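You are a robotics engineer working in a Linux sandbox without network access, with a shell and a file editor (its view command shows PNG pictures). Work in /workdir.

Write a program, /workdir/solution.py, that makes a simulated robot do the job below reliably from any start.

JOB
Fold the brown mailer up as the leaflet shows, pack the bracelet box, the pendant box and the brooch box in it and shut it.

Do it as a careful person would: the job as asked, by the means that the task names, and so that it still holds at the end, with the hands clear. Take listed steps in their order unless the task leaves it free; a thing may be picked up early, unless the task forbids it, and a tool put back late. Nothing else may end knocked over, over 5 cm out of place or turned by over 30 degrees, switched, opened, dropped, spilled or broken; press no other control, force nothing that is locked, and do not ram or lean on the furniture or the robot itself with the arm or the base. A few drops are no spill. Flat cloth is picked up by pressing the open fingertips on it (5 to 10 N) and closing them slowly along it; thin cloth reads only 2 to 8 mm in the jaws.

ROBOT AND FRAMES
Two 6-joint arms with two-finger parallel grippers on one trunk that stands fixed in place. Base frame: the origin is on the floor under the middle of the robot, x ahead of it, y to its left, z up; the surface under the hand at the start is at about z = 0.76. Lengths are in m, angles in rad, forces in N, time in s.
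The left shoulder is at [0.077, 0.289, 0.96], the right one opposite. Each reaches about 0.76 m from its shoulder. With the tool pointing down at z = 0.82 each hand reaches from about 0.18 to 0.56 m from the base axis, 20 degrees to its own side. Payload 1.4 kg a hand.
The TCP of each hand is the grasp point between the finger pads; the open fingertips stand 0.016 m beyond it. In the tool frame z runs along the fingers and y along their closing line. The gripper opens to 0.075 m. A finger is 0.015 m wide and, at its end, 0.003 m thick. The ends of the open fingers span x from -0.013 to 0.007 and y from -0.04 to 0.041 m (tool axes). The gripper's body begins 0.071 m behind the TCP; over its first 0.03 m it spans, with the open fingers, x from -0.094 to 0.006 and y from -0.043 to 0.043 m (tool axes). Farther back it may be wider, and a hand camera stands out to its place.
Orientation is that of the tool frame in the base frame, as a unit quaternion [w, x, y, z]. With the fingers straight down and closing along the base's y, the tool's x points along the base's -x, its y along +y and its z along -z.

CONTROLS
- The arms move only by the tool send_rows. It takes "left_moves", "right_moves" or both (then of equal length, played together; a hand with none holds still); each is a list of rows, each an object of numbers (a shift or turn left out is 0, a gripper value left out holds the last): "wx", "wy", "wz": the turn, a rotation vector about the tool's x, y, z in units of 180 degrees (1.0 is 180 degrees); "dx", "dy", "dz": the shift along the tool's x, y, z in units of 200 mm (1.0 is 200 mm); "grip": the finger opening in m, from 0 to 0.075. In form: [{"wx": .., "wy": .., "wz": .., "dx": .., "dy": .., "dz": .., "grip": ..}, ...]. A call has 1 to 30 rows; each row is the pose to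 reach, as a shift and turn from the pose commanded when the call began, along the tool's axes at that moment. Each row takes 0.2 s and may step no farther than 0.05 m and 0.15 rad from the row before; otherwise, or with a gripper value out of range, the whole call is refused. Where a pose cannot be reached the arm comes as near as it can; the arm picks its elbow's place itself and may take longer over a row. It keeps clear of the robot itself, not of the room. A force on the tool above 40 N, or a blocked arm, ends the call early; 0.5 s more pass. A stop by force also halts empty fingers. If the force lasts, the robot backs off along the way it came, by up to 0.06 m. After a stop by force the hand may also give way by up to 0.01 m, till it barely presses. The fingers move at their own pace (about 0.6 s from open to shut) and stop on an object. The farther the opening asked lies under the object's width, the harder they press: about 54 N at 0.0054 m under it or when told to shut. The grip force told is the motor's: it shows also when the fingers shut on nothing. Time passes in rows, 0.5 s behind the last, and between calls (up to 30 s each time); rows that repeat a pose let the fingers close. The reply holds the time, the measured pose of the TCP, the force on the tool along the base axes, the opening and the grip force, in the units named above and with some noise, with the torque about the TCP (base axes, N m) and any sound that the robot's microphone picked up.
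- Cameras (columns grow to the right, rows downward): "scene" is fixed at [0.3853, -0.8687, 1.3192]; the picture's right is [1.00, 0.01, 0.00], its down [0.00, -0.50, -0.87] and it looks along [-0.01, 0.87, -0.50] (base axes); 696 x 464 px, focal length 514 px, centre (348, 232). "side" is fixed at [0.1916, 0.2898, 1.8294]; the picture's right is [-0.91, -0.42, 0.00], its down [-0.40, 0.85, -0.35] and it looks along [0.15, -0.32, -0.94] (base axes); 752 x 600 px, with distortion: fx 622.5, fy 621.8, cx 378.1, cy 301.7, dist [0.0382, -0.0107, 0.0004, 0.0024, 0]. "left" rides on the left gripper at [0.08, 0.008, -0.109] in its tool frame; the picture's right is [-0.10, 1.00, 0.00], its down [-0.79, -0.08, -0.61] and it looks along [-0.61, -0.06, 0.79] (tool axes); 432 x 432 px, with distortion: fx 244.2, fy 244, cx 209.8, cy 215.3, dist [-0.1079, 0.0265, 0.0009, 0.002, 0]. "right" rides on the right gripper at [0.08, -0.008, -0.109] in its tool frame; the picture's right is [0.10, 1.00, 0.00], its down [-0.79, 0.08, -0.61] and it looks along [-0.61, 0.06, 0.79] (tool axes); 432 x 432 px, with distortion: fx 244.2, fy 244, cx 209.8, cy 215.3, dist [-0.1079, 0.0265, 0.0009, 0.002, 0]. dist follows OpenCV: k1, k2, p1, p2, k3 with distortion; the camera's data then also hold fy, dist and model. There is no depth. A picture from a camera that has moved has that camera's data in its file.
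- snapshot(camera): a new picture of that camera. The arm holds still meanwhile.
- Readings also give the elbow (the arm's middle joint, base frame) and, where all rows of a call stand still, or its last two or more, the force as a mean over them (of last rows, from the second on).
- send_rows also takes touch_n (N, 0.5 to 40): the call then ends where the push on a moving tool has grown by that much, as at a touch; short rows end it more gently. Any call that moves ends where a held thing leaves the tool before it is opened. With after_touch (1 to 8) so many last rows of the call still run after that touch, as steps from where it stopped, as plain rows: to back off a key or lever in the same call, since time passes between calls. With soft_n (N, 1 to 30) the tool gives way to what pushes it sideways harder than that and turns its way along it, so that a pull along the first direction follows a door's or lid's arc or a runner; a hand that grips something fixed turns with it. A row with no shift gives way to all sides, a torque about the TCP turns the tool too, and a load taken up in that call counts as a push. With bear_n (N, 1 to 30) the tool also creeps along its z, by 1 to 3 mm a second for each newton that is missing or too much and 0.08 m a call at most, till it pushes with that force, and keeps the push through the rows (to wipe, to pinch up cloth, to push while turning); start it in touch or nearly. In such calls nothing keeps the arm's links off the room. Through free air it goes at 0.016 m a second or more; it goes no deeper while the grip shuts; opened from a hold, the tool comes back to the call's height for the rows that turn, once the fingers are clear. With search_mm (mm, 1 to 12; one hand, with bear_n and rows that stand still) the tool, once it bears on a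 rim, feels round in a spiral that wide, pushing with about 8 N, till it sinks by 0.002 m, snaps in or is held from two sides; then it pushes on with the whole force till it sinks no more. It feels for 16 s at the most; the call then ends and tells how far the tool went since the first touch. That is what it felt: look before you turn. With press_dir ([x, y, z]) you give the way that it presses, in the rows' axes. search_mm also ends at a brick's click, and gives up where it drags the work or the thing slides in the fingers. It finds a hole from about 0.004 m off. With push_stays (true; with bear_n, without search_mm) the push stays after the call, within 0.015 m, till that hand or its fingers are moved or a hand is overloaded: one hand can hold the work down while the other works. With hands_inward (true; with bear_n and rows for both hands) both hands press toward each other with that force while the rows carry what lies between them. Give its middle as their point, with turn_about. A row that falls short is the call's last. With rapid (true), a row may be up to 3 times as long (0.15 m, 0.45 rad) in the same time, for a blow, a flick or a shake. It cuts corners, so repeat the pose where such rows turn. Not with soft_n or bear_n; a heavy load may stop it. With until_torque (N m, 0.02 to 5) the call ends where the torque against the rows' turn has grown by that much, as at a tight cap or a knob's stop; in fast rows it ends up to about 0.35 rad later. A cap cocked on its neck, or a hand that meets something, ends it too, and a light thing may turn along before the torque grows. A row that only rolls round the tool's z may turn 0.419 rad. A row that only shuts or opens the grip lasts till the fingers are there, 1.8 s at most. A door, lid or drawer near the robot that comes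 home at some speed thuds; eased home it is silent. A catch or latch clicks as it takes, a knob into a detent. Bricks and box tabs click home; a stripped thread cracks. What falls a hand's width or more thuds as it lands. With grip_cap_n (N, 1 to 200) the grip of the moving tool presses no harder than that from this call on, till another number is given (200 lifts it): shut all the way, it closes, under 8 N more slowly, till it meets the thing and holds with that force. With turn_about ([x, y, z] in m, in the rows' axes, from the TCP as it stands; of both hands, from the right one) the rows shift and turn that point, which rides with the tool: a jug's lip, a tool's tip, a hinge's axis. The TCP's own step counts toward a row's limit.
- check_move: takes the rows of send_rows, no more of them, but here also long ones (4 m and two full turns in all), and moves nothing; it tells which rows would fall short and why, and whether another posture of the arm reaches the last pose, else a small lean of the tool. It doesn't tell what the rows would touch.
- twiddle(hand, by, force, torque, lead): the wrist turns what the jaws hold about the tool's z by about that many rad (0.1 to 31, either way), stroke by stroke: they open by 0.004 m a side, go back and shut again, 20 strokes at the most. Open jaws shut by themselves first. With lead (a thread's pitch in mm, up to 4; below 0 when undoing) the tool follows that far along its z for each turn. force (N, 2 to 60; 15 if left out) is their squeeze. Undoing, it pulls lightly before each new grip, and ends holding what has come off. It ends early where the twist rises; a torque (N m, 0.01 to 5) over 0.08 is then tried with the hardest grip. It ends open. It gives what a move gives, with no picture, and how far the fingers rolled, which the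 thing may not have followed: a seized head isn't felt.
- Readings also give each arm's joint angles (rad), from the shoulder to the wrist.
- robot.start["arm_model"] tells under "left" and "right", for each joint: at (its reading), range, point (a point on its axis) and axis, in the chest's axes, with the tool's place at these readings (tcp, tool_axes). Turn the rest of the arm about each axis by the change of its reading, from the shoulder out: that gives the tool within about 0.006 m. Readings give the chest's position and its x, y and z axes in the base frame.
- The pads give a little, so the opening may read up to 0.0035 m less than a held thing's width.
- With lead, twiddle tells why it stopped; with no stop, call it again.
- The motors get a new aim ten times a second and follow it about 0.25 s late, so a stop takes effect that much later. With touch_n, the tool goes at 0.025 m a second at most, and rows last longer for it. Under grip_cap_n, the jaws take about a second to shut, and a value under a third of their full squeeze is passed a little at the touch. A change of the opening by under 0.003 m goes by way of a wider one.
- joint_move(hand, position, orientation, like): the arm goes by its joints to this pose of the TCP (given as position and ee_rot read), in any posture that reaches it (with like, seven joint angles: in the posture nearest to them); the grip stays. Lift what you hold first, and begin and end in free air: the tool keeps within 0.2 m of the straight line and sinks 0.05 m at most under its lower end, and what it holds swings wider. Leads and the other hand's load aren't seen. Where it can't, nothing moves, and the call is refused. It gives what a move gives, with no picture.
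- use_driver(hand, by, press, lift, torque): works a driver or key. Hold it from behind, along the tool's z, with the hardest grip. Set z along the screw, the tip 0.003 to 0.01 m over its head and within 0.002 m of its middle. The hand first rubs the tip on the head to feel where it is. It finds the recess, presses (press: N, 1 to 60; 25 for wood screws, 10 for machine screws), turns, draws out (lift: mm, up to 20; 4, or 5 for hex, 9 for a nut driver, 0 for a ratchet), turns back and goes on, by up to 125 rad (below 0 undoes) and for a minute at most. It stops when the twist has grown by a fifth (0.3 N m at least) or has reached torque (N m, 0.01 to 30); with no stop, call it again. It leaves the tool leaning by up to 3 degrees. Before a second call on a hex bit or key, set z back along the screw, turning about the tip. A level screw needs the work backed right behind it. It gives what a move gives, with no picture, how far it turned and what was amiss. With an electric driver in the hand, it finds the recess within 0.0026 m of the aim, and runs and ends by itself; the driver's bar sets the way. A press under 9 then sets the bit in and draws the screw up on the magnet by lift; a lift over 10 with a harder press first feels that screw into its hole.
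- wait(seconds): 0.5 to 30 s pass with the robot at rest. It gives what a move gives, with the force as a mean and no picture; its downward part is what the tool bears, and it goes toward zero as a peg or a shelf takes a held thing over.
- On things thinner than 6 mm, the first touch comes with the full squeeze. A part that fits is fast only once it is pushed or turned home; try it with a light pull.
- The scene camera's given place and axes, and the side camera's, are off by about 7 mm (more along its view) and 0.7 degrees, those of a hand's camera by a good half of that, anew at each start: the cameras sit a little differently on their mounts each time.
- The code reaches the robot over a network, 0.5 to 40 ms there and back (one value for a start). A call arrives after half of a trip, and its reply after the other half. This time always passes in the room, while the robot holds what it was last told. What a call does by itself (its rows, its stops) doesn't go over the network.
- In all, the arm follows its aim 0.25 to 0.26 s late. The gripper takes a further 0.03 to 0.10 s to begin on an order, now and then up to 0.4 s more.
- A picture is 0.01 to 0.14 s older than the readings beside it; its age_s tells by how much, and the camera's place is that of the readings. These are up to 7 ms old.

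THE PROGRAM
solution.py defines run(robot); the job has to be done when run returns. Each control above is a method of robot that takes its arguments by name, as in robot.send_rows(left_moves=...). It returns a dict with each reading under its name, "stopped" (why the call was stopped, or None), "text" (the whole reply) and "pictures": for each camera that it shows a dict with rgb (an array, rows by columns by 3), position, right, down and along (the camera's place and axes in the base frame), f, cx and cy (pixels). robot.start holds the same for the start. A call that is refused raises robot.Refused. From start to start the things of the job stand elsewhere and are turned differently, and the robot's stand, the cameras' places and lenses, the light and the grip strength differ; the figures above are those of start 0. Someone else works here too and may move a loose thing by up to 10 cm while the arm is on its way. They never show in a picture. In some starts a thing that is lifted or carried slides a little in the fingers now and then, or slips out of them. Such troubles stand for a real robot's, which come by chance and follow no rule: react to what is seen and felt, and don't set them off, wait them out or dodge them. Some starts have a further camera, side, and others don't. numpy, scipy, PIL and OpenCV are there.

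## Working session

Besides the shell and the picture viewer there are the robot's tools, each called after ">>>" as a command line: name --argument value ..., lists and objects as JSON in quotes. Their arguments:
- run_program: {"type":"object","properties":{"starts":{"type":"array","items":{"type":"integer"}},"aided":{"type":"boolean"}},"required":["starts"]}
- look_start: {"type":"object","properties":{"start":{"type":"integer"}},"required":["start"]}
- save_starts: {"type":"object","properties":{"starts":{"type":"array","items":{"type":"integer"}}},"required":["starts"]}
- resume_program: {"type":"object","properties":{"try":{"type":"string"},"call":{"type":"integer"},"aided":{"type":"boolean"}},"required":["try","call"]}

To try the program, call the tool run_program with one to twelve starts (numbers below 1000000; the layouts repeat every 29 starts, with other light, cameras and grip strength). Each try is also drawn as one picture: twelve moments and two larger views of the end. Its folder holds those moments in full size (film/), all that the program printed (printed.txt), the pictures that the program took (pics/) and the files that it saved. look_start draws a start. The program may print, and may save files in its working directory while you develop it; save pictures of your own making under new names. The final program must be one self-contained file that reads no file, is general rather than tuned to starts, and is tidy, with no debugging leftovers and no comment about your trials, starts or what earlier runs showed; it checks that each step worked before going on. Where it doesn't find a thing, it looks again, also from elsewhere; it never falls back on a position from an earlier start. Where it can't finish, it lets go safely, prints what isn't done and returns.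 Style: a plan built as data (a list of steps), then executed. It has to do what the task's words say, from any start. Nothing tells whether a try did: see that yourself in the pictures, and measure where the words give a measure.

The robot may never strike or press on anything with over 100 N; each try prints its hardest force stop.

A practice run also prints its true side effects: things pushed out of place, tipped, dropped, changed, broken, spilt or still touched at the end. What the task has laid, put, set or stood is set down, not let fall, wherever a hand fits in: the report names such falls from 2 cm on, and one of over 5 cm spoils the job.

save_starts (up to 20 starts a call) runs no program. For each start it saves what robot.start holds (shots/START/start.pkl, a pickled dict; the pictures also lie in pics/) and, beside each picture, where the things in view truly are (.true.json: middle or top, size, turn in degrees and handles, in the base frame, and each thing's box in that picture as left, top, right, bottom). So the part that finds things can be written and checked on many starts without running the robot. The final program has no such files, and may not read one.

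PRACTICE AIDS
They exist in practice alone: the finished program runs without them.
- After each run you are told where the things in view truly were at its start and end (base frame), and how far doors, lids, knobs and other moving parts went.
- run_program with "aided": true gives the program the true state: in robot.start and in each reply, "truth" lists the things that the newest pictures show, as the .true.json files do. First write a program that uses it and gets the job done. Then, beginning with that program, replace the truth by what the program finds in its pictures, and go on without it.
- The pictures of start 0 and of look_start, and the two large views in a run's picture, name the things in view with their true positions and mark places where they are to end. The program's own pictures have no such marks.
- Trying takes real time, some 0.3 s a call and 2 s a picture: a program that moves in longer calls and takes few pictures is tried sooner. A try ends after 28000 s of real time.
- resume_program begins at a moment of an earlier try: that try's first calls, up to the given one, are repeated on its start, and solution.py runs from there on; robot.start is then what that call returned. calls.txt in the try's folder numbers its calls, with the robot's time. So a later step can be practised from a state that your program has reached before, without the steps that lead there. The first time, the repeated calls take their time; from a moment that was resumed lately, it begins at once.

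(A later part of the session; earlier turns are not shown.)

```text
truly, parts that move: brown mailer front wall turns from 90 (shut) to 0 (open) degrees: 0 at the start, 0 to 1.1 on the way, 0 at the end; brown mailer right front ear turns from 90 (shut) to 0 (open) degrees: -0 at the start, -0 to -0 on the way, 0 at the end; brown mailer right outer wall turns from 90 (shut) to 0 (open) degrees: 0 at the start, 0 to 0.3 on the way, 0.2 at the end; brown mailer right wall top turns from 90 (shut) to 0 (open) degrees: 0 at the start, 0 to 0 on the way, -0 at the end; brown mailer left front ear turns from 90 (shut) to 0 (open) degrees: -0 at the start, -0 to -0 on the way, 0 at the end; brown mailer right inner wall turns from 90 (shut) to 0 (open) degrees: 0 at the start, 0 to 0 on the way, 0 at the end; brown mailer left outer wall turns from 90 (shut) to 0 (open) degrees: 0 at the start, 0 to 0 on the way, 0 at the end; brown mailer back wall turns from 90 (shut) to 0 (open) degrees: -0 at the start, -0 to -0 on the way, 0 at the end

start 10: the program ran to its end; ended at 284 s after 176 calls; force stops 0; side effects: none; picture: runs/033_start10/film.png
truly, at the start (base frame, m): brown mailer middle [0.388, 0.163, 0.761], turned -64.0 degrees; bracelet box middle [0.306, -0.15, 0.769], turned 144.0 degrees; brown mailer inside top [0.392, 0.165, 0.763], turned -64.0 degrees; pendant box middle [0.476, -0.173, 0.769], turned -97.0 degrees; brooch box middle [0.612, -0.091, 0.769], turned 83.0 degrees; brown mailer front wall middle [0.296, 0.119, 0.761], turned to 0.0 degrees (shut 90.0, open 0.0); brown mailer left front ear middle [0.239, 0.241, 0.761], turned to -0.0 degrees (shut 90.0, open 0.0); brown mailer right front ear middle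 [0.355, -0.002, 0.761], turned to -0.0 degrees (shut 90.0, open 0.0); brown mailer left outer wall middle [0.326, 0.293, 0.761], turned to 0.0 degrees (shut 90.0, open 0.0); brown mailer right outer wall middle [0.45, 0.033, 0.761], turned to 0.0 degrees (shut 90.0, open 0.0); brown mailer back wall middle [0.48, 0.207, 0.761], turned to -0.0 degrees (shut 90.0, open 0.0); brown mailer left wall top middle [0.309, 0.328, 0.761], turned to 0.0 degrees (shut 90.0, open 0.0); brown mailer right wall top middle [0.467, -0.002, 0.761], turned to 0.0 degrees (shut 90.0, open 0.0); brown mailer right inner wall middle [0.484, -0.036, 0.761], turned to 0.0 degrees (shut 90.0, open 0.0); brown mailer left back ear middle [0.421, 0.328, 0.761], turned to 0.0 degrees (shut 90.0, open 0.0); brown mailer left inner wall middle [0.293, 0.363, 0.761], turned to 0.0 degrees (shut 90.0, open 0.0)
truly, at the end (base frame, m): brown mailer middle [0.389, 0.164, 0.761], turned -65.0 degrees; bracelet box middle [0.306, -0.15, 0.769], turned 144.0 degrees; brown mailer inside top [0.393, 0.165, 0.763], turned -65.0 degrees; pendant box middle [0.476, -0.173, 0.769], turned -97.0 degrees; brooch box middle [0.612, -0.091, 0.769], turned 83.0 degrees; brown mailer front wall middle [0.297, 0.121, 0.762], turned to 0.0 degrees (shut 90.0, open 0.0); brown mailer right outer wall middle [0.45, 0.033, 0.762], turned to 0.4 degrees (shut 90.0, open 0.0); brown mailer left front ear middle [0.241, 0.243, 0.762], turned to 0.0 degrees (shut 90.0, open 0.0); brown mailer back wall middle [0.482, 0.207, 0.762], turned to 0.0 degrees (shut 90.0, open 0.0); brown mailer right back ear middle [0.538, 0.084, 0.762], turned to 0.0 degrees (shut 90.0, open 0.0); brown mailer right wall top middle [0.467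, -0.002, 0.762], turned to -0.1 degrees (shut 90.0, open 0.0); brown mailer right front ear middle [0.355, -0.001, 0.762], turned to 0.0 degrees (shut 90.0, open 0.0); brown mailer right inner wall middle [0.483, -0.037, 0.762], turned to -0.1 degrees (shut 90.0, open 0.0); brown mailer left outer wall middle [0.328, 0.294, 0.762], turned to 0.1 degrees (shut 90.0, open 0.0); brown mailer left wall top middle [0.312, 0.329, 0.762], turned to -0.1 degrees (shut 90.0, open 0.0); brown mailer lid middle [0.573, 0.25, 0.762], turned to -0.0 degrees (shut 90.0, open 0.0)
truly, parts that move: brown mailer front wall turns from 90 (shut) to 0 (open) degrees: 0 at the start, 0 to 1.2 on the way, 0 at the end; brown mailer left front ear turns from 90 (shut) to 0 (open) degrees: -0 at the start, -0 to -0 on the way, 0 at the end; brown mailer right front ear turns from 90 (shut) to 0 (open) degrees: -0 at the start, -0 to -0 on the way, 0 at the end; brown mailer left outer wall turns from 90 (shut) to 0 (open) degrees: 0 at the start, 0 to 0.2 on the way, 0.1 at the end; brown mailer right outer wall turns from 90 (shut) to 0 (open) degrees: 0 at the start, 0 to 0.5 on the way, 0.4 at the end; brown mailer back wall turns from 90 (shut) to 0 (open) degrees: -0 at the start, -0 to -0 on the way, 0 at the end; brown mailer left wall top turns from 90 (shut) to 0 (open) degrees: 0 at the start, -0.1 to 0 on the way, -0.1 at the end; brown mailer right wall top turns from 90 (shut) to 0 (open) degrees: 0 at the start, -0.1 to 0 on the way, -0.1 at the end

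start 11: the program ran to its end; ended at 295 s after 183 calls; force stops 7, the hardest at 48 N; side effects: none; picture: runs/033_start11/film.png
truly, at the start (base frame, m): brown mailer middle [0.388, 0.13, 0.761], turned -93.0 degrees; bracelet box middle [0.313, -0.217, 0.769], turned -14.0 degrees; brown mailer inside top [0.392, 0.13, 0.763], turned -93.0 degrees; pendant box middle [0.56, -0.208, 0.769], turned 164.0 degrees; brooch box middle [0.514, -0.111, 0.769], turned 17.0 degrees; brown mailer front wall middle [0.287, 0.135, 0.761], turned to 0.0 degrees (shut 90.0, open 0.0); brown mailer right front ear middle [0.281, 0.0, 0.761], turned to -0.0 degrees (shut 90.0, open 0.0); brown mailer left front ear middle [0.294, 0.27, 0.761], turned to -0.0 degrees (shut 90.0, open 0.0); brown mailer right outer wall middle [0.381, -0.014, 0.761], turned to 0.0 degrees (shut 90.0, open 0.0); brown mailer left outer wall middle [0.395, 0.274, 0.761], turned to 0.0 degrees (shut 90.0, open 0.0); earbud case lid middle [0.385, -0.629, 0.788], turned to -0.0 degrees (shut 0.0, open 105.0); brown mailer back wall middle [0.49, 0.125, 0.761], turned to -0.0 degrees (shut 90.0, open 0.0); phone middle [0.368, -0.623, 0.765], turned -144.0 degrees; brown mailer right wall top middle [0.38, -0.052, 0.761], turned to 0.0 degrees (shut 90.0, open 0.0); earbud case middle [0.385, -0.63, 0.776], turned -105.0 degrees; brown mailer left wall top middle [0.397, 0.313, 0.761], turned to 0.0 degrees (shut 90.0, open 0.0)
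truly, at the end (base frame, m): brown mailer middle [0.408, 0.13, 0.761], turned -95.0 degrees; bracelet box middle [0.313, -0.217, 0.769], turned -14.0 degrees; brown mailer inside top [0.412, 0.129, 0.763], turned -95.0 degrees; pendant box middle [0.56, -0.208, 0.769], turned 164.0 degrees; brooch box middle [0.514, -0.111, 0.769], turned 17.0 degrees; brown mailer front wall middle [0.306, 0.139, 0.762], turned to -0.0 degrees (shut 90.0, open 0.0); brown mailer left front ear middle [0.32, 0.273, 0.762], turned to 0.0 degrees (shut 90.0, open 0.0); brown mailer back wall middle [0.509, 0.12, 0.761], turned to 0.0 degrees (shut 90.0, open 0.0); brown mailer left outer wall middle [0.421, 0.273, 0.762], turned to 0.0 degrees (shut 90.0, open 0.0); brown mailer right outer wall middle [0.395, -0.014, 0.762], turned to 0.0 degrees (shut 90.0, open 0.0); brown mailer left back ear middle [0.52, 0.255, 0.762], turned to 0.0 degrees (shut 90.0, open 0.0); brown mailer right front ear middle [0.295, 0.004, 0.762], turned to 0.0 degrees (shut 90.0, open 0.0); brown mailer right back ear middle [0.496, -0.014, 0.762], turned to 0.0 degrees (shut 90.0, open 0.0); brown mailer left wall top middle [0.424, 0.312, 0.762], turned to 0.0 degrees (shut 90.0, open 0.0); brown mailer right wall top middle [0.391, -0.052, 0.762], turned to -0.0 degrees (shut 90.0, open 0.0); brown mailer lid middle [0.609, 0.111, 0.761], turned to 0.0 degrees (shut 90.0, open 0.0)
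truly, parts that move: brown mailer front wall turns from 90 (shut) to 0 (open) degrees: 0 at the start, 0 to 1.2 on the way, -0 at the end; brown mailer right front ear turns from 90 (shut) to 0 (open) degrees: -0 at the start, -0 to -0 on the way, 0 at the end; brown mailer left front ear turns from 90 (shut) to 0 (open) degrees: -0 at the start, -0 to -0 on the way, 0 at the end; brown mailer right outer wall turns from 90 (shut) to 0 (open) degrees: 0 at the start, 0 to 0.1 on the way, 0 at the end; brown mailer left outer wall turns from 90 (shut) to 0 (open) degrees: 0 at the start, 0 to 0.1 on the way, 0 at the end; earbud case lid turns from 0 (shut) to 105 (open) degrees: -0 at the start, -0 to -0 on the way, -0 at the end; brown mailer back wall turns from 90 (shut) to 0 (open) degrees: -0 at the start, -0 to -0 on the way, 0 at the end; brown mailer right wall top turns from 90 (shut) to 0 (open) degrees: 0 at the start, 0 to 0 on the way, -0 at the end

start 12: the program ran to its end; ended at 312 s after 180 calls; force stops 2, the hardest at 43 N; side effects: none; picture: runs/033_start12/film.png
truly, at the start (base frame, m): brown mailer middle [0.434, 0.144, 0.761], turned -91.0 degrees; bracelet box middle [0.386, -0.273, 0.769], turned -25.0 degrees; brown mailer inside top [0.438, 0.144, 0.763], turned -91.0 degrees; pendant box middle [0.545, -0.133, 0.769], turned -148.0 degrees; brooch box middle [0.679, -0.099, 0.769], turned 42.0 degrees; brown mailer front wall middle [0.332, 0.145, 0.761], turned to 0.0 degrees (shut 90.0, open 0.0); brown mailer right front ear middle [0.331, 0.01, 0.761], turned to -0.0 degrees (shut 90.0, open 0.0); brown mailer right inner wall middle [0.431, -0.078, 0.761], turned to 0.0 degrees (shut 90.0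, open 0.0); brown mailer right wall top middle [0.432, -0.039, 0.761], turned to 0.0 degrees (shut 90.0, open 0.0); brown mailer left front ear middle [0.335, 0.28, 0.761], turned to -0.0 degrees (shut 90.0, open 0.0); brown mailer right outer wall middle [0.432, 0.0, 0.761], turned to 0.0 degrees (shut 90.0, open 0.0); brown mailer left outer wall middle [0.435, 0.288, 0.761], turned to 0.0 degrees (shut 90.0, open 0.0); brown mailer back wall middle [0.536, 0.142, 0.761], turned to -0.0 degrees (shut 90.0, open 0.0); brown mailer left wall top middle [0.436, 0.326, 0.761], turned to 0.0 degrees (shut 90.0, open 0.0); brown mailer right back ear middle [0.533, 0.007, 0.761], turned to 0.0 degrees (shut 90.0, open 0.0); brown mailer left inner wall middle [0.436, 0.365, 0.761], turned to 0.0 degrees (shut 90.0, open 0.0)
truly, at the end (base frame, m): brown mailer middle [0.448, 0.144, 0.761], turned -91.0 degrees; bracelet box middle [0.386, -0.273, 0.769], turned -25.0 degrees; brown mailer inside top [0.452, 0.144, 0.763], turned -91.0 degrees; pendant box middle [0.545, -0.133, 0.769], turned -148.0 degrees; brooch box middle [0.679, -0.099, 0.769], turned 42.0 degrees; brown mailer front wall middle [0.346, 0.147, 0.762], turned to 0.0 degrees (shut 90.0, open 0.0); brown mailer left front ear middle [0.351, 0.282, 0.762], turned to 0.2 degrees (shut 90.0, open 0.0); brown mailer back wall middle [0.55, 0.142, 0.761], turned to 0.0 degrees (shut 90.0, open 0.0); brown mailer left outer wall middle [0.452, 0.288, 0.762], turned to 0.0 degrees (shut 90.0, open 0.0); brown mailer right front ear middle [0.344, 0.012, 0.762], turned to 0.0 degrees (shut 90.0, open 0.0); brown mailer left back ear middle [0.552, 0.277, 0.762], turned to 0.0 degrees (shut 90.0, open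 0.0); brown mailer right outer wall middle [0.444, 0.001, 0.762], turned to 0.0 degrees (shut 90.0, open 0.0); brown mailer right back ear middle [0.545, 0.007, 0.762], turned to 0.0 degrees (shut 90.0, open 0.0); brown mailer lid middle [0.65, 0.139, 0.762], turned to 0.0 degrees (shut 90.0, open 0.0); brown mailer left wall top middle [0.453, 0.327, 0.762], turned to -0.0 degrees (shut 90.0, open 0.0); brown mailer right wall top middle [0.443, -0.038, 0.762], turned to -0.0 degrees (shut 90.0, open 0.0)
truly, parts that move: brown mailer front wall turns from 90 (shut) to 0 (open) degrees: 0 at the start, 0 to 1.1 on the way, 0 at the end; brown mailer right front ear turns from 90 (shut) to 0 (open) degrees: -0 at the start, -0 to -0 on the way, 0 at the end; brown mailer right inner wall turns from 90 (shut) to 0 (open) degrees: 0 at the start, 0 to 0 on the way, 0 at the end; brown mailer right wall top turns from 90 (shut) to 0 (open) degrees: 0 at the start, 0 to 0 on the way, -0 at the end; brown mailer left front ear turns from 90 (shut) to 0 (open) degrees: -0 at the start, -0 to 0.2 on the way, 0.2 at the end; brown mailer right outer wall turns from 90 (shut) to 0 (open) degrees: 0 at the start, 0 to 0.1 on the way, 0 at the end; brown mailer left outer wall turns from 90 (shut) to 0 (open) degrees: 0 at the start, 0 to 0 on the way, 0 at the end; brown mailer back wall turns from 90 (shut) to 0 (open) degrees: -0 at the start, -0 to -0 on the way, 0 at the end

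start 14: the program ran to its end; ended at 314 s after 192 calls; force stops 0; side effects: none; picture: runs/033_start14/film.png
truly, at the start (base frame, m): brown mailer middle [0.409, 0.1, 0.761], turned -107.0 degrees; bracelet box middle [0.433, -0.267, 0.769], turned -108.0 degrees; brown mailer inside top [0.413, 0.098, 0.763], turned -107.0 degrees; pendant box middle [0.613, -0.197, 0.769], turned 84.0 degrees; brooch box middle [0.736, -0.108, 0.769], turned 119.0 degrees; brown mailer right inner wall middle [0.345, -0.112, 0.761], turned to 0.0 degrees (shut 90.0, open 0.0); brown mailer right front ear middle [0.273, -0.001, 0.761], turned to -0.0 degrees (shut 90.0, open 0.0); brown mailer front wall middle [0.311, 0.129, 0.761], turned to 0.0 degrees (shut 90.0, open 0.0); brown mailer right wall top middle [0.356, -0.075, 0.761], turned to 0.0 degrees (shut 90.0, open 0.0); brown mailer right outer wall middle [0.367, -0.038, 0.761], turned to 0.0 degrees (shut 90.0, open 0.0); brown mailer right back ear middle [0.466, -0.059, 0.761], turned to 0.0 degrees (shut 90.0, open 0.0); brown mailer left front ear middle [0.351, 0.258, 0.761], turned to -0.0 degrees (shut 90.0, open 0.0); brown mailer back wall middle [0.507, 0.07, 0.761], turned to -0.0 degrees (shut 90.0, open 0.0); brown mailer left outer wall middle [0.45, 0.237, 0.761], turned to 0.0 degrees (shut 90.0, open 0.0); brown mailer right lid wing middle [0.568, -0.078, 0.761], turned to 0.0 degrees (shut 90.0, open 0.0); brown mailer left wall top middle [0.462, 0.275, 0.761], turned to 0.0 degrees (shut 90.0, open 0.0)
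truly, at the end (base frame, m): brown mailer middle [0.412, 0.099, 0.761], turned -108.0 degrees; bracelet box middle [0.433, -0.267, 0.769], turned -108.0 degrees; brown mailer inside top [0.416, 0.097, 0.763], turned -108.0 degrees; pendant box middle [0.613, -0.197, 0.769], turned 84.0 degrees; brooch box middle [0.736, -0.108, 0.769], turned 119.0 degrees; brown mailer front wall middle [0.315, 0.13, 0.762], turned to 0.0 degrees (shut 90.0, open 0.0); brown mailer back wall middle [0.509, 0.068, 0.762], turned to 0.0 degrees (shut 90.0, open 0.0); brown mailer left front ear middle [0.357, 0.258, 0.762], turned to 0.2 degrees (shut 90.0, open 0.0); brown mailer right outer wall middle [0.368, -0.038, 0.762], turned to 0.3 degrees (shut 90.0, open 0.0); brown mailer right back ear middle [0.467, -0.061, 0.762], turned to 0.0 degrees (shut 90.0, open 0.0); brown mailer left outer wall middle [0.456, 0.236, 0.762], turned to 0.2 degrees (shut 90.0, open 0.0); brown mailer right wall top middle [0.356, -0.075, 0.762], turned to -0.0 degrees (shut 90.0, open 0.0); brown mailer left back ear middle [0.549, 0.197, 0.762], turned to 0.2 degrees (shut 90.0, open 0.0); brown mailer right front ear middle [0.275, 0.001, 0.762], turned to 0.0 degrees (shut 90.0, open 0.0); brown mailer lid middle [0.605, 0.037, 0.762], turned to -0.0 degrees (shut 90.0, open 0.0); brown mailer left wall top middle [0.468, 0.273, 0.762], turned to -0.1 degrees (shut 90.0, open 0.0)
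truly, parts that move: brown mailer right inner wall turns from 90 (shut) to 0 (open) degrees: 0 at the start, 0 to 0 on the way, 0 at the end; brown mailer right front ear turns from 90 (shut) to 0 (open) degrees: -0 at the start, -0 to -0 on the way, 0 at the end; brown mailer front wall turns from 90 (shut) to 0 (open) degrees: 0 at the start, 0 to 10.8 on the way, 0 at the end; brown mailer right wall top turns from 90 (shut) to 0 (open) degrees: 0 at the start, 0 to 0 on the way, -0 at the end; brown mailer right outer wall turns from 90 (shut) to 0 (open) degrees: 0 at the start, 0 to 0.5 on the way, 0.3 at the end; brown mailer right back ear turns from 90 (shut) to 0 (open) degrees: 0 at the start, 0 to 0 on the way, 0 at the end; brown mailer left front ear turns from 90 (shut) to 0 (open) degrees: -0 at the start, -0 to 0.2 on the way, 0.2 at the end; brown mailer back wall turns from 90 (shut) to 0 (open) degrees: -0 at the start, -0 to -0 on the way, 0 at the end

start 16: the program ran to its end; ended at 327 s after 208 calls; force stops 0; side effects: none; picture: runs/033_start16/film.png
truly, at the start (base frame, m): brown mailer middle [0.403, 0.167, 0.761], turned -87.0 degrees; bracelet box middle [0.458, -0.196, 0.769], turned 158.0 degrees; brown mailer inside top [0.407, 0.167, 0.763], turned -87.0 degrees; pendant box middle [0.615, -0.215, 0.769], turned 154.0 degrees; brooch box middle [0.654, -0.071, 0.769], turned -132.0 degrees; brown mailer front wall middle [0.301, 0.161, 0.761], turned to 0.0 degrees (shut 90.0, open 0.0); brown mailer right front ear middle [0.31, 0.027, 0.761], turned to -0.0 degrees (shut 90.0, open 0.0); brown mailer left front ear middle [0.295, 0.296, 0.761], turned to -0.0 degrees (shut 90.0, open 0.0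); earbud case lid middle [0.485, -0.579, 0.788], turned to -0.0 degrees (shut 0.0, open 105.0); phone middle [0.468, -0.573, 0.765], turned -144.0 degrees; brown mailer right outer wall middle [0.411, 0.023, 0.761], turned to 0.0 degrees (shut 90.0, open 0.0); earbud case middle [0.485, -0.58, 0.776], turned -105.0 degrees; brown mailer left outer wall middle [0.395, 0.311, 0.761], turned to 0.0 degrees (shut 90.0, open 0.0); brown mailer right wall top middle [0.413, -0.016, 0.761], turned to 0.0 degrees (shut 90.0, open 0.0); brown mailer back wall middle [0.505, 0.173, 0.761], turned to -0.0 degrees (shut 90.0, open 0.0); brown mailer left wall top middle [0.393, 0.35, 0.761], turned to 0.0 degrees (shut 90.0, open 0.0)
truly, at the end (base frame, m): brown mailer middle [0.403, 0.167, 0.761], turned -87.0 degrees; bracelet box middle [0.458, -0.196, 0.769], turned 158.0 degrees; brown mailer inside top [0.407, 0.167, 0.763], turned -87.0 degrees; pendant box middle [0.615, -0.215, 0.769], turned 154.0 degrees; brooch box middle [0.654, -0.071, 0.769], turned -132.0 degrees; brown mailer front wall middle [0.302, 0.162, 0.761], turned to 0.0 degrees (shut 90.0, open 0.0); brown mailer back wall middle [0.505, 0.173, 0.762], turned to 0.0 degrees (shut 90.0, open 0.0); brown mailer left front ear middle [0.296, 0.297, 0.762], turned to 0.6 degrees (shut 90.0, open 0.0); brown mailer right outer wall middle [0.411, 0.023, 0.762], turned to 0.0 degrees (shut 90.0, open 0.0); brown mailer right back ear middle [0.511, 0.038, 0.762], turned to 0.0 degrees (shut 90.0, open 0.0); brown mailer right wall top middle [0.413, -0.015, 0.762], turned to -0.0 degrees (shut 90.0, open 0.0); brown mailer right front ear middle [0.31, 0.027, 0.762], turned to 1.1 degrees (shut 90.0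, open 0.0); brown mailer left outer wall middle [0.396, 0.311, 0.762], turned to 0.3 degrees (shut 90.0, open 0.0); brown mailer lid middle [0.606, 0.178, 0.762], turned to -0.0 degrees (shut 90.0, open 0.0); brown mailer left back ear middle [0.497, 0.307, 0.762], turned to 0.2 degrees (shut 90.0, open 0.0); brown mailer right inner wall middle [0.415, -0.054, 0.762], turned to -0.0 degrees (shut 90.0, open 0.0)
truly, parts that move: brown mailer front wall turns from 90 (shut) to 0 (open) degrees: 0 at the start, -0.2 to 11.3 on the way, 0 at the end; brown mailer right front ear turns from 90 (shut) to 0 (open) degrees: -0 at the start, -0 to 1.1 on the way, 1.1 at the end; brown mailer left front ear turns from 90 (shut) to 0 (open) degrees: -0 at the start, -0 to 0.7 on the way, 0.6 at the end; earbud case lid turns from 0 (shut) to 105 (open) degrees: -0 at the start, -0 to -0 on the way, -0 at the end; brown mailer right outer wall turns from 90 (shut) to 0 (open) degrees: 0 at the start, 0 to 0 on the way, 0 at the end; brown mailer left outer wall turns from 90 (shut) to 0 (open) degrees: 0 at the start, 0 to 0.4 on the way, 0.3 at the end; brown mailer right wall top turns from 90 (shut) to 0 (open) degrees: 0 at the start, 0 to 0 on the way, -0 at the end; brown mailer back wall turns from 90 (shut) to 0 (open) degrees: -0 at the start, -0 to -0 on the way, 0 at the end

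start 18: the program ran to its end; ended at 319 s after 183 calls; force stops 2, the hardest at 44 N; side effects: none; picture: runs/033_start18/film.png
truly, at the start (base frame, m): brown mailer middle [0.397, 0.134, 0.761], turned -109.0 degrees; bracelet box middle [0.361, -0.212, 0.769], turned 162.0 degrees; brown mailer inside top [0.401, 0.133, 0.763], turned -109.0 degrees; pendant box middle [0.542, -0.242, 0.769], turned -51.0 degrees; brooch box middle [0.648, -0.141, 0.769], turned -9.0 degrees; brown mailer front wall middle [0.301, 0.167, 0.761], turned to 0.0 degrees (shut 90.0, open 0.0); brown mailer right front ear middle [0.258, 0.039, 0.761], turned to -0.0 degrees (shut 90.0, open 0.0); brown mailer right outer wall middle [0.35, -0.002, 0.761], turned to 0.0 degrees (shut 90.0, open 0.0); brown mailer left front ear middle [0.345, 0.295, 0.761], turned to -0.0 degrees (shut 90.0, open 0.0); brown mailer right wall top middle [0.338, -0.039, 0.761], turned to 0.0 degrees (shut 90.0, open 0.0); brown mailer back wall middle [0.494, 0.101, 0.761], turned to -0.0 degrees (shut 90.0, open 0.0); brown mailer left outer wall middle [0.444, 0.271, 0.761], turned to 0.0 degrees (shut 90.0, open 0.0); brown mailer right inner wall middle [0.326, -0.075, 0.761], turned to 0.0 degrees (shut 90.0, open 0.0); brown mailer right back ear middle [0.449, -0.026, 0.761], turned to 0.0 degrees (shut 90.0, open 0.0); earbud case lid middle [0.435, -0.629, 0.788], turned to -0.0 degrees (shut 0.0, open 105.0); phone middle [0.418, -0.623, 0.765], turned -144.0 degrees
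truly, at the end (base frame, m): brown mailer middle [0.398, 0.134, 0.761], turned -109.0 degrees; bracelet box middle [0.361, -0.212, 0.769], turned 162.0 degrees; brown mailer inside top [0.402, 0.133, 0.763], turned -109.0 degrees; pendant box middle [0.542, -0.242, 0.769], turned -51.0 degrees; brooch box middle [0.648, -0.141, 0.769], turned -9.0 degrees; brown mailer front wall middle [0.302, 0.168, 0.762], turned to 0.0 degrees (shut 90.0, open 0.0); brown mailer left front ear middle [0.347, 0.295, 0.762], turned to 0.0 degrees (shut 90.0, open 0.0); brown mailer back wall middle [0.495, 0.101, 0.761], turned to 0.0 degrees (shut 90.0, open 0.0); brown mailer left outer wall middle [0.446, 0.27, 0.762], turned to 0.0 degrees (shut 90.0, open 0.0); brown mailer right outer wall middle [0.351, -0.002, 0.762], turned to 0.1 degrees (shut 90.0, open 0.0); brown mailer left back ear middle [0.538, 0.229, 0.762], turned to 0.0 degrees (shut 90.0, open 0.0); brown mailer right front ear middle [0.259, 0.04, 0.762], turned to 0.0 degrees (shut 90.0, open 0.0); brown mailer right back ear middle [0.449, -0.026, 0.762], turned to 0.0 degrees (shut 90.0, open 0.0); brown mailer left wall top middle [0.458, 0.307, 0.762], turned to -0.0 degrees (shut 90.0, open 0.0); brown mailer lid middle [0.59, 0.068, 0.761], turned to -0.0 degrees (shut 90.0, open 0.0); brown mailer right wall top middle [0.338, -0.038, 0.762], turned to -0.0 degrees (shut 90.0, open 0.0)
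truly, parts that move: brown mailer front wall turns from 90 (shut) to 0 (open) degrees: 0 at the start, 0 to 1.2 on the way, 0 at the end; brown mailer right front ear turns from 90 (shut) to 0 (open) degrees: -0 at the start, -0 to -0 on the way, 0 at the end; brown mailer right outer wall turns from 90 (shut) to 0 (open) degrees: 0 at the start, 0 to 0.1 on the way, 0.1 at the end; brown mailer left front ear turns from 90 (shut) to 0 (open) degrees: -0 at the start, -0 to -0 on the way, 0 at the end; brown mailer right wall top turns from 90 (shut) to 0 (open) degrees: 0 at the start, 0 to 0 on the way, -0 at the end; brown mailer back wall turns from 90 (shut) to 0 (open) degrees: -0 at the start, -0 to -0 on the way, 0 at the end; brown mailer left outer wall turns from 90 (shut) to 0 (open) degrees: 0 at the start, 0 to 0 on the way, 0 at the end; brown mailer right inner wall turns from 90 (shut) to 0 (open) degrees: 0 at the start, 0 to 0 on the way, 0 at the end

start 24: the program ran to its end; ended at 274 s after 185 calls; force stops 0; side effects: none; picture: runs/033_start24/film.png
truly, at the start (base frame, m): brown mailer middle [0.396, 0.149, 0.761], turned -69.0 degrees; bracelet box middle [0.24, -0.19, 0.769], turned 79.0 degrees; brown mailer inside top [0.399, 0.151, 0.763], turned -69.0 degrees; pendant box middle [0.34, -0.249, 0.769], turned 52.0 degrees; brooch box middle [0.554, -0.144, 0.769], turned -35.0 degrees; brown mailer front wall middle [0.3, 0.114, 0.761], turned to 0.0 degrees (shut 90.0, open 0.0); brown mailer right front ear middle [0.349, -0.012, 0.761], turned to -0.0 degrees (shut 90.0, open 0.0); brown mailer left front ear middle [0.254, 0.241, 0.761], turned to -0.0 degrees (shut 90.0, open 0.0); brown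 mailer right outer wall middle [0.446, 0.015, 0.761], turned to 0.0 degrees (shut 90.0, open 0.0); brown mailer left outer wall middle [0.345, 0.284, 0.761], turned to 0.0 degrees (shut 90.0, open 0.0); brown mailer right wall top middle [0.46, -0.022, 0.761], turned to 0.0 degrees (shut 90.0, open 0.0); brown mailer left wall top middle [0.331, 0.321, 0.761], turned to 0.0 degrees (shut 90.0, open 0.0); brown mailer right inner wall middle [0.473, -0.058, 0.761], turned to 0.0 degrees (shut 90.0, open 0.0); brown mailer back wall middle [0.491, 0.185, 0.761], turned to -0.0 degrees (shut 90.0, open 0.0); brown mailer left inner wall middle [0.318, 0.357, 0.761], turned to 0.0 degrees (shut 90.0, open 0.0); brown mailer right back ear middle [0.537, 0.058, 0.761], turned to 0.0 degrees (shut 90.0, open 0.0)
truly, at the end (base frame, m): brown mailer middle [0.421, 0.155, 0.762], turned -70.0 degrees; bracelet box middle [0.24, -0.19, 0.769], turned 79.0 degrees; brown mailer inside top [0.424, 0.156, 0.763], turned -70.0 degrees; pendant box middle [0.34, -0.249, 0.769], turned 52.0 degrees; brooch box middle [0.554, -0.144, 0.769], turned -35.0 degrees; brown mailer front wall middle [0.325, 0.119, 0.762], turned to -0.0 degrees (shut 90.0, open 0.0); brown mailer left front ear middle [0.279, 0.247, 0.762], turned to 0.0 degrees (shut 90.0, open 0.0); brown mailer right outer wall middle [0.47, 0.019, 0.762], turned to 0.0 degrees (shut 90.0, open 0.0); brown mailer right front ear middle [0.373, -0.007, 0.762], turned to 0.0 degrees (shut 90.0, open 0.0); brown mailer right wall top middle [0.484, -0.017, 0.762], turned to 0.0 degrees (shut 90.0, open 0.0); brown mailer left outer wall middle [0.371, 0.29, 0.762], turned to 0.0 degrees (shut 90.0, open 0.0); brown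 mailer back wall middle [0.516, 0.19, 0.762], turned to -0.0 degrees (shut 90.0, open 0.0); brown mailer right back ear middle [0.562, 0.063, 0.762], turned to 0.0 degrees (shut 90.0, open 0.0); brown mailer right inner wall middle [0.497, -0.053, 0.762], turned to 0.0 degrees (shut 90.0, open 0.0); brown mailer left wall top middle [0.357, 0.326, 0.762], turned to -0.0 degrees (shut 90.0, open 0.0); brown mailer left inner wall middle [0.344, 0.362, 0.762], turned to -0.0 degrees (shut 90.0, open 0.0)
truly, parts that move: brown mailer front wall turns from 90 (shut) to 0 (open) degrees: 0 at the start, 0 to 0 on the way, -0 at the end; brown mailer right front ear turns from 90 (shut) to 0 (open) degrees: -0 at the start, -0 to -0 on the way, 0 at the end; brown mailer left front ear turns from 90 (shut) to 0 (open) degrees: -0 at the start, -0 to -0 on the way, 0 at the end; brown mailer right outer wall turns from 90 (shut) to 0 (open) degrees: 0 at the start, 0 to 0 on the way, 0 at the end; brown mailer left outer wall turns from 90 (shut) to 0 (open) degrees: 0 at the start, 0 to 0 on the way, 0 at the end; brown mailer right wall top turns from 90 (shut) to 0 (open) degrees: 0 at the start, 0 to 0 on the way, 0 at the end; brown mailer left wall top turns from 90 (shut) to 0 (open) degrees: 0 at the start, 0 to 0 on the way, -0 at the end; brown mailer right inner wall turns from 90 (shut) to 0 (open) degrees: 0 at the start, 0 to 0 on the way, 0 at the end

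start 27: the program ran to its end; ended at 312 s after 183 calls; force stops 2, the hardest at 44 N; side effects: none; picture: runs/033_start27/film.png
truly, at the start (base frame, m): brown mailer middle [0.421, 0.142, 0.761], turned -94.0 degrees; bracelet box middle [0.236, -0.221, 0.769], turned -96.0 degrees; brown mailer inside top [0.425, 0.142, 0.763], turned -94.0 degrees; pendant box middle [0.34, -0.196, 0.769], turned -116.0 degrees; brooch box middle [0.554, -0.189, 0.769], turned -12.0 degrees; brown mailer front wall middle [0.32, 0.148, 0.761], turned to 0.0 degrees (shut 90.0, open 0.0); brown mailer right front ear middle [0.312, 0.014, 0.761], turned to -0.0 degrees (shut 90.0, open 0.0); brown mailer right outer wall middle [0.412, -0.002, 0.761], turned to 0.0 degrees (shut 90.0, open 0.0); brown mailer right wall top middle [0.409, -0.041, 0.761], turned to 0.0 degrees (shut 90.0, open 0.0); brown mailer left front ear middle [0.329, 0.283, 0.761], turned to -0.0 degrees (shut 90.0, open 0.0); brown mailer right inner wall middle [0.407, -0.079, 0.761], turned to 0.0 degrees (shut 90.0, open 0.0); brown mailer back wall middle [0.523, 0.135, 0.761], turned to -0.0 degrees (shut 90.0, open 0.0); brown mailer left outer wall middle [0.43, 0.285, 0.761], turned to 0.0 degrees (shut 90.0, open 0.0); brown mailer right back ear middle [0.513, 0.001, 0.761], turned to 0.0 degrees (shut 90.0, open 0.0); brown mailer left wall top middle [0.433, 0.324, 0.761], turned to 0.0 degrees (shut 90.0, open 0.0); brown mailer left back ear middle [0.53, 0.27, 0.761], turned to 0.0 degrees (shut 90.0, open 0.0)
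truly, at the end (base frame, m): brown mailer middle [0.445, 0.144, 0.761], turned -97.0 degrees; bracelet box middle [0.236, -0.221, 0.769], turned -96.0 degrees; brown mailer inside top [0.449, 0.143, 0.763], turned -97.0 degrees; pendant box middle [0.34, -0.196, 0.769], turned -116.0 degrees; brooch box middle [0.554, -0.189, 0.769], turned -12.0 degrees; brown mailer front wall middle [0.344, 0.157, 0.762], turned to 0.0 degrees (shut 90.0, open 0.0); brown mailer back wall middle [0.546, 0.13, 0.761], turned to -0.0 degrees (shut 90.0, open 0.0); brown mailer left front ear middle [0.363, 0.291, 0.762], turned to 0.1 degrees (shut 90.0, open 0.0); brown mailer left outer wall middle [0.464, 0.286, 0.762], turned to 0.0 degrees (shut 90.0, open 0.0); brown mailer right outer wall middle [0.426, 0.001, 0.762], turned to 0.0 degrees (shut 90.0, open 0.0); brown mailer left back ear middle [0.562, 0.264, 0.762], turned to 0.2 degrees (shut 90.0, open 0.0); brown mailer right back ear middle [0.527, -0.003, 0.762], turned to 0.0 degrees (shut 90.0, open 0.0); brown mailer left wall top middle [0.469, 0.325, 0.762], turned to -0.0 degrees (shut 90.0, open 0.0); brown mailer lid middle [0.646, 0.117, 0.762], turned to 0.0 degrees (shut 90.0, open 0.0); brown mailer right wall top middle [0.421, -0.038, 0.762], turned to -0.0 degrees (shut 90.0, open 0.0); brown mailer left inner wall middle [0.474, 0.363, 0.761], turned to 0.0 degrees (shut 90.0, open 0.0)
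truly, parts that move: brown mailer front wall turns from 90 (shut) to 0 (open) degrees: 0 at the start, 0 to 1.2 on the way, 0 at the end; brown mailer right front ear turns from 90 (shut) to 0 (open) degrees: -0 at the start, -0 to 0.1 on the way, 0.1 at the end; brown mailer right outer wall turns from 90 (shut) to 0 (open) degrees: 0 at the start, 0 to 0.1 on the way, 0 at the end; brown mailer right wall top turns from 90 (shut) to 0 (open) degrees: 0 at the start, 0 to 0 on the way, -0 at the end; brown mailer left front ear turns from 90 (shut) to 0 (open) degrees: -0 at the start, -0 to 0.1 on the way, 0.1 at the end; brown mailer right inner wall turns from 90 (shut) to 0 (open) degrees: 0 at the start, 0 to 0 on the way, 0 at the end; brown mailer back wall turns from 90 (shut) to 0 (open) degrees: -0 at the start, -0 to -0 on the way, -0 at the end; brown mailer left outer wall turns from 90 (shut) to 0 (open) degrees: 0 at the start, 0 to 0.1 on the way, 0 at the end

start 28: the program ran to its end; ended at 301 s after 181 calls; force stops 1, the hardest at 40 N; side effects: none; picture: runs/033_start28/film.png
truly, at the start (base frame, m): brown mailer middle [0.403, 0.072, 0.761], turned -84.0 degrees; bracelet box middle [0.328, -0.269, 0.769], turned -70.0 degrees; brown mailer inside top [0.407, 0.073, 0.763], turned -84.0 degrees; pendant box middle [0.602, -0.285, 0.769], turned 157.0 degrees; brooch box middle [0.596, -0.166, 0.769], turned 43.0 degrees; brown mailer front wall middle [0.302, 0.062, 0.761], turned to 0.0 degrees (shut 90.0, open 0.0); brown mailer right inner wall middle [0.427, -0.148, 0.761], turned to 0.0 degrees (shut 90.0, open 0.0); brown mailer right wall top middle [0.422, -0.109, 0.761], turned to 0.0 degrees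 (shut 90.0, open 0.0); brown mailer right front ear middle [0.317, -0.073, 0.761], turned to -0.0 degrees (shut 90.0, open 0.0); brown mailer left front ear middle [0.288, 0.196, 0.761], turned to -0.0 degrees (shut 90.0, open 0.0); brown mailer right outer wall middle [0.418, -0.071, 0.761], turned to 0.0 degrees (shut 90.0, open 0.0); brown mailer left outer wall middle [0.388, 0.216, 0.761], turned to 0.0 degrees (shut 90.0, open 0.0); brown mailer left wall top middle [0.384, 0.254, 0.761], turned to 0.0 degrees (shut 90.0, open 0.0); brown mailer back wall middle [0.505, 0.083, 0.761], turned to -0.0 degrees (shut 90.0, open 0.0); brown mailer right back ear middle [0.517, -0.051, 0.761], turned to 0.0 degrees (shut 90.0, open 0.0); brown mailer left inner wall middle [0.379, 0.292, 0.761], turned to 0.0 degrees (shut 90.0, open 0.0)
truly, at the end (base frame, m): brown mailer middle [0.417, 0.075, 0.762], turned -87.0 degrees; bracelet box middle [0.328, -0.269, 0.769], turned -70.0 degrees; brown mailer inside top [0.421, 0.075, 0.763], turned -87.0 degrees; pendant box middle [0.602, -0.285, 0.769], turned 157.0 degrees; brooch box middle [0.596, -0.166, 0.769], turned 43.0 degrees; brown mailer front wall middle [0.315, 0.069, 0.762], turned to 0.9 degrees (shut 90.0, open 0.0); brown mailer left front ear middle [0.309, 0.204, 0.762], turned to 0.1 degrees (shut 90.0, open 0.0); brown mailer back wall middle [0.519, 0.08, 0.762], turned to 0.0 degrees (shut 90.0, open 0.0); brown mailer right outer wall middle [0.424, -0.069, 0.762], turned to 0.0 degrees (shut 90.0, open 0.0); brown mailer right front ear middle [0.323, -0.066, 0.762], turned to 0.2 degrees (shut 90.0, open 0.0); brown mailer left outer wall middle [0.409, 0.218, 0.762], turned to 0.0 degrees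 (shut 90.0, open 0.0); brown mailer right back ear middle [0.524, -0.055, 0.762], turned to 0.2 degrees (shut 90.0, open 0.0); brown mailer left back ear middle [0.51, 0.215, 0.762], turned to 0.0 degrees (shut 90.0, open 0.0); brown mailer right wall top middle [0.426, -0.108, 0.762], turned to -0.0 degrees (shut 90.0, open 0.0); brown mailer left wall top middle [0.407, 0.257, 0.762], turned to -0.0 degrees (shut 90.0, open 0.0); brown mailer lid middle [0.619, 0.085, 0.762], turned to -0.0 degrees (shut 90.0, open 0.0)
truly, parts that move: brown mailer front wall turns from 90 (shut) to 0 (open) degrees: 0 at the start, 0 to 1.1 on the way, 0.9 at the end; brown mailer right inner wall turns from 90 (shut) to 0 (open) degrees: 0 at the start, 0 to 0 on the way, 0 at the end; brown mailer right wall top turns from 90 (shut) to 0 (open) degrees: 0 at the start, 0 to 0 on the way, -0 at the end; brown mailer right front ear turns from 90 (shut) to 0 (open) degrees: -0 at the start, -0 to 0.2 on the way, 0.2 at the end; brown mailer left front ear turns from 90 (shut) to 0 (open) degrees: -0 at the start, -0 to 0.1 on the way, 0.1 at the end; brown mailer right outer wall turns from 90 (shut) to 0 (open) degrees: 0 at the start, 0 to 0.1 on the way, 0 at the end; brown mailer left outer wall turns from 90 (shut) to 0 (open) degrees: 0 at the start, 0 to 0.1 on the way, 0 at the end; brown mailer left wall top turns from 90 (shut) to 0 (open) degrees: 0 at the start, 0 to 0 on the way, -0 at the end
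```

```bash
cd /workdir; for d in runs/033*; do echo $d $(grep -E "misses|place|FAILED|Error|^end|state" $d/out.txt | sed -E 's/\[([0-9.]+ ){22}/[/' | cut -c1-110); done
```

```text
runs/033_start0 66 misses [0.6 0.6 0.6 0.6 0.7 0.7 0.8 0.8] scene 0.88 off[6.2 -0.2 -0.1] place [390.8 95.8 -2.8] error [-6.2 0.3 0] == state 67 cal clock 106 real 184 end clock 286 real 523 cpu 10
runs/033_start10 66 misses [0.7 0.7 0.7 0.8 0.8 0.8 1 6.6] scene 0.99 off[6.1 -4.1 -0.1] place [380.8 164 25.6] error [-7.3 1 0.1] == state 67 cal clock 102 real 179 end clock 284 real 526 cpu 10
runs/033_start11 67 misses [0.7 0.7 0.7 0.8 0.8 0.9 0.9 0.9] scene 0.99 off[-1.5 -3.7 -0.2] place [389.6 133.8 -2.6] error [1.3 3.7 0.1] == state 68 cal clock 114 real 191 end clock 295 real 562 cpu 10
runs/033_start12 66 misses [0.6 0.6 0.6 0.6 0.7 0.7 0.7 0.9] scene 0.97 off[2.9 3 0.2] place [431 140.8 -0.8] error [-2.8 -2.8 -0.1] == state 67 cal clock 104 real 178 end clock 312 real 623 cpu 10
runs/033_start14 66 misses [0.6 0.6 0.7 0.7 0.7 0.7 0.8 0.8] scene 1.00 off[1.9 1.6 0.1] place [406.4 98.6 -16.9] error [-2.4 -0.9 -0.1] == state 67 cal clock 107 real 175 end clock 314 real 583 cpu 10
runs/033_start16 66 misses [1.1 1.1 1.2 1.6 1.7 10.4 10.4] scene 0.87 off[6.9 -2.7 -0.3] place [395.9 169.2 3.4] error [-7 2.1 0.2] == state 67 cal clock 103 real 171 end clock 327 real 614 cpu 10
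runs/033_start18 66 misses [0.7 0.7 0.7 0.7 0.7 0.8 0.8 1] scene 0.94 off[6.6 1.1 0.3] place [390.7 135.6 -19.1] error [-6.4 1.3 -0.2] == state 67 cal clock 110 real 183 end clock 319 real 612 cpu 10
runs/033_start24 66 misses [0.7 0.7 0.7 0.7 0.8 0.9 1] scene 0.99 off[1.4 -2 -0.3] place [393.7 150.9 20.8] error [-2 1.4 0.3] == state 67 cal clock 105 real 176 end clock 274 real 396 cpu 10
runs/033_start27 66 misses [0.7 0.7 0.7 0.8 0.8 0.8 1.1 5] scene 0.92 off[-3.4 -3.5 -0.4] place [424.5 144.8 -3.4] error [3.4 2.9 0.3] == state 67 cal clock 106 real 184 end clock 312 real 596 cpu 10
runs/033_start28 67 misses [0.7 0.7 0.7 0.8 0.8 0.9 0.9 1.4] scene 0.82 off[8.5 4.4 0.7] place [394.9 67.1 5.4] error [-8.2 -5.3 -0.7] == state 68 cal clock 108 real 182 end clock 301 real 562 cpu 11
runs/033_start5 66 misses [0.7 0.7 0.7 0.7 0.8 0.8 0.8 0.9] scene 1.00 off[-8.8 -1.4 0.3] place [391.9 129.2 -8.2] error [9.1 0.3 -0.2] == state 67 cal clock 107 real 184 end clock 298 real 575 cpu 10
runs/033_start7 66 misses [0.6 0.6 0.6 0.6 0.7 0.7 0.7 0.9] scene 0.99 off[-7.1 3.9 0.4] place [428.9 28.3 -19] error [5.6 -6 -0.5] == state 67 cal clock 109 real 187 end clock 319 real 610 cpu 11
```

```bash
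cd /workdir; for s in 16 14 7; do echo == $s; grep -A30 "state 67" runs/033_start$s/out.txt | cut -c1-90; done; grep -h -B2 "^F " runs/033_start{0,11}/out.txt | cut -c1-100 | head -12; grep -A5 state runs/033_start24/out.txt;  grep -h "plan" runs/033_start{0,5,11,12,27,28}/out.txt
```

```text
== 16
== state 67 cal clock 103 real 171
  plan 0.00 0.44 r r-0 l40 t-80 @[15  0  4] | l r-91 l13 t128 @[-124   37    3]
77 look
[12 5 8 0 60 0 -6.6 0.3 10.5 8.9 -2 -1.9 3.7 -0.7 3.1]
[12 5 0 20 15 0 -6.1 0 11.3 4.2 -1.3 -2.4 3.3 -0.3 3.3]
[4 8 0 20 60 0 -1 0.7 0 7.4 0.2 1.6 0.9 -0.2 0.8]
[-4 8 0 0 60 12 3.8 0 0 -0.4 0.4 1 -0.5 0.7 0.3]
[12 3 0 20 15 12 -5.9 0 8.7 1.4 -0.3 0.4 0.9 0.1 2.4]
[4 8 0 20 15 0 -1.3 -0.1 0 6.5 -1.7 -5.4 0.4 0.1 0.5]
no table
no table
[12 3 8 0 15 12 -6.1 0 6.2 7.6 -0.6 -7 1.6 0.1 1.1]
no table
[12 3 0 20 60 12 -6.6 -0.2 6 14 -4.1 -30.7 0.8 -0.1 1.7]
[4 8 3 0 15 12 -0.2 -0.1 10.2 8.7 0 -5.9 5.7 -1 2.7]
[-4 8 0 20 15 12 3.8 0 0 -0.4 0.8 0.9 -0.7 0.2 0.5]
[12 5 8 0 15 0 -6 0 10.8 12 1.7 -11.5 3.8 0.4 3.4]
no table
end clock 327 real 614 cpu 10
== 14
== state 67 cal clock 107 real 175
  plan 0.00 0.16 r r45 l28 t-60 @[15  0  4] | l r90 l8 t-180 @[-123   37    3]
78 look
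[-4 8 3 0 15 12 3.9 0 0 0.5 0.5 -0.6 -0.6 -0.2 0.5]
[4 8 3 20 15 12 -0.4 0 0.2 11.2 -1.3 -2.7 -0.6 -0.1 0.4]
[-4 8 0 20 60 0 4.3 0 0 0.8 -0.3 0.1 -0.2 -0.2 0.5]
no table
[-4 5 8 20 60 0 4.7 0 0 2.4 0.3 -5.2 -0.6 -0.1 0.7]
no table
no table
[4 8 8 20 15 0 -0.3 0 0 12.7 -1.1 -8 -0.2 -0.2 0.6]
[4 8 8 0 15 0 -0.7 0.1 10.2 11.9 0.3 -3 7.8 -0.6 2.3]
[-4 8 0 0 15 0 4.2 0 0 0.6 -0.7 -0.3 -0.4 0 0.6]
no table
no table
[12 8 3 0 15 12 -6.4 0 0 11.9 -0.9 -11 -0.4 -0.4 0.6]
[4 8 0 0 60 0 -0.3 0.1 10.8 7.3 -0.6 0.6 7.1 -0.2 2.8]
no table
end clock 314 real 583 cpu 10
== 7
== state 67 cal clock 109 real 187
  plan 0.48 0.53 r r45 l15 t-60 @[15  0  3] | l r90 l8 t-180 @[-123   37    3]
77 look
[24 5 8 20 60 12 -0.6 0 0 8.1 -0.8 -7.4 -0.7 0.4 0.8]
[24 3 0 0 15 12 -1 0 0 11.4 -5.1 -21.3 -0.2 0 0]
[24 3 3 20 15 12 -0.7 0 0 3.4 0.8 -0.9 -0.7 0.1 0.6]
[-4 5 8 0 15 0 3.9 0 0 -1.2 -0.7 -0.8 -0.6 0.4 0.4]
[12 3 8 0 15 12 -1.5 0 0 11 -2.1 -16.3 -1 0.2 0.3]
[12 5 3 20 60 12 -1.1 0 1.1 6.8 -1.9 -4.5 -0.6 0.1 0.2]
[12 5 3 20 15 0 -0.9 0 0.8 6.1 -2.1 -3.8 -0.4 0.1 0.6]
[24 3 8 20 15 0 -0.4 0.4 0.3 10.5 -2 -13.2 0 -0.1 0.9]
[4 3 0 20 60 0 -1.2 0.1 0.9 2.2 -0.1 1.6 -0.2 -0.2 0.6]
[24 8 8 20 15 12 -0.6 0.1 0.5 13.6 -0.2 -9.7 -0.7 -0.1 0.6]
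[4 5 3 0 60 0 -1.3 0 0.1 6.9 -0.3 -2.2 0.2 0.1 0.5]
[-4 3 8 20 60 0 3.9 0 0 2.7 0.2 -4.8 -0.2 0.1 0.6]
[12 5 3 0 60 12 -1.1 0.1 1 5.6 -0.5 0.5 -0.6 0.1 0.3]
[12 3 3 0 60 12 -1.1 0 0.7 3.7 -1.5 -6.2 -0.1 -0.1 0.4]
[-4 5 8 20 60 12 3.8 0 0 2.8 -0.6 -7.4 -0.5 0 0.4]
end clock 319 real 610 cpu 11
  plan 0.00 0.90 r r-0 l28 t-100 @[15  0  4] | l r89 l21 t111 @[-124   31    6]
77 look
F the arm was stopped: stopped in row 2 (left hand): the force on the tool passed its limit at 45 N 
--
[12 8 0 20 60 0 0.2 0.1 0 3.8 -1.4 0.4 0.2 -0.1 0.3]
[4 8 3 0 60 12 -0.6 0 0.5 6.2 -1.2 -4.1 -0.4 0.3 0.4]
F the arm was stopped: stopped in row 3 (left hand): the force on the tool passed its limit at 40 N 
--
[-4 3 0 20 60 12 4.3 0 0 -0.1 0.3 0 -0.7 0.3 0.1]
[4 5 8 0 15 12 -0.4 0.1 0.1 -0.6 0.3 -0.3 -0.3 -0.1 0.7]
F the arm was stopped: stopped in row 11 (left hand): the force on the tool passed its limit at 43 N
F the arm was stopped: stopped in row 3 (left hand): the force on the tool passed its limit at 41 N 
== state 67 cal clock 105 real 176
  plan 0.21 0.68 r r-0 l28 t-100 @[ 15 -30   4] | l r-91 l13 t128 @[-124   37    3]
83 look
F the arm was stopped: row 1 (row 1: the arm would meet the other arm; short by 0.004 m and 0.0 rad)
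[-4 5 3 20 60 12 2.9 0 0 -0.3 0.4 0.9 -0.1 0.7 0.3]
F the arm was stopped: row 9 (row 9: the arm would meet the other arm; short by 0.006 m and 0.035 rad)
  plan 0.00 0.90 r r-0 l28 t-100 @[15  0  4] | l r89 l21 t111 @[-124   31    6]
  plan 0.00 0.46 r r45 l28 t-80 @[15  0  4] | l r90 l8 t-180 @[-123   37    3]
  plan 0.51 0.97 r r45 l28 t-80 @[15  0  4] | l r90 l8 t-180 @[-123   37    3]
  plan 0.00 0.37 r r-0 l28 t-100 @[30  0  4] | l r89 l13 t128 @[-124   31    4]
  plan 0.03 0.32 r r45 l28 t-100 @[30  0  4] | l r90 l8 t-180 @[-123   37    3]
  plan 0.45 1.59 r r-0 l15 t-80 @[30  0  3] | l r-92 l31 t104 @[-124   37    5]
```

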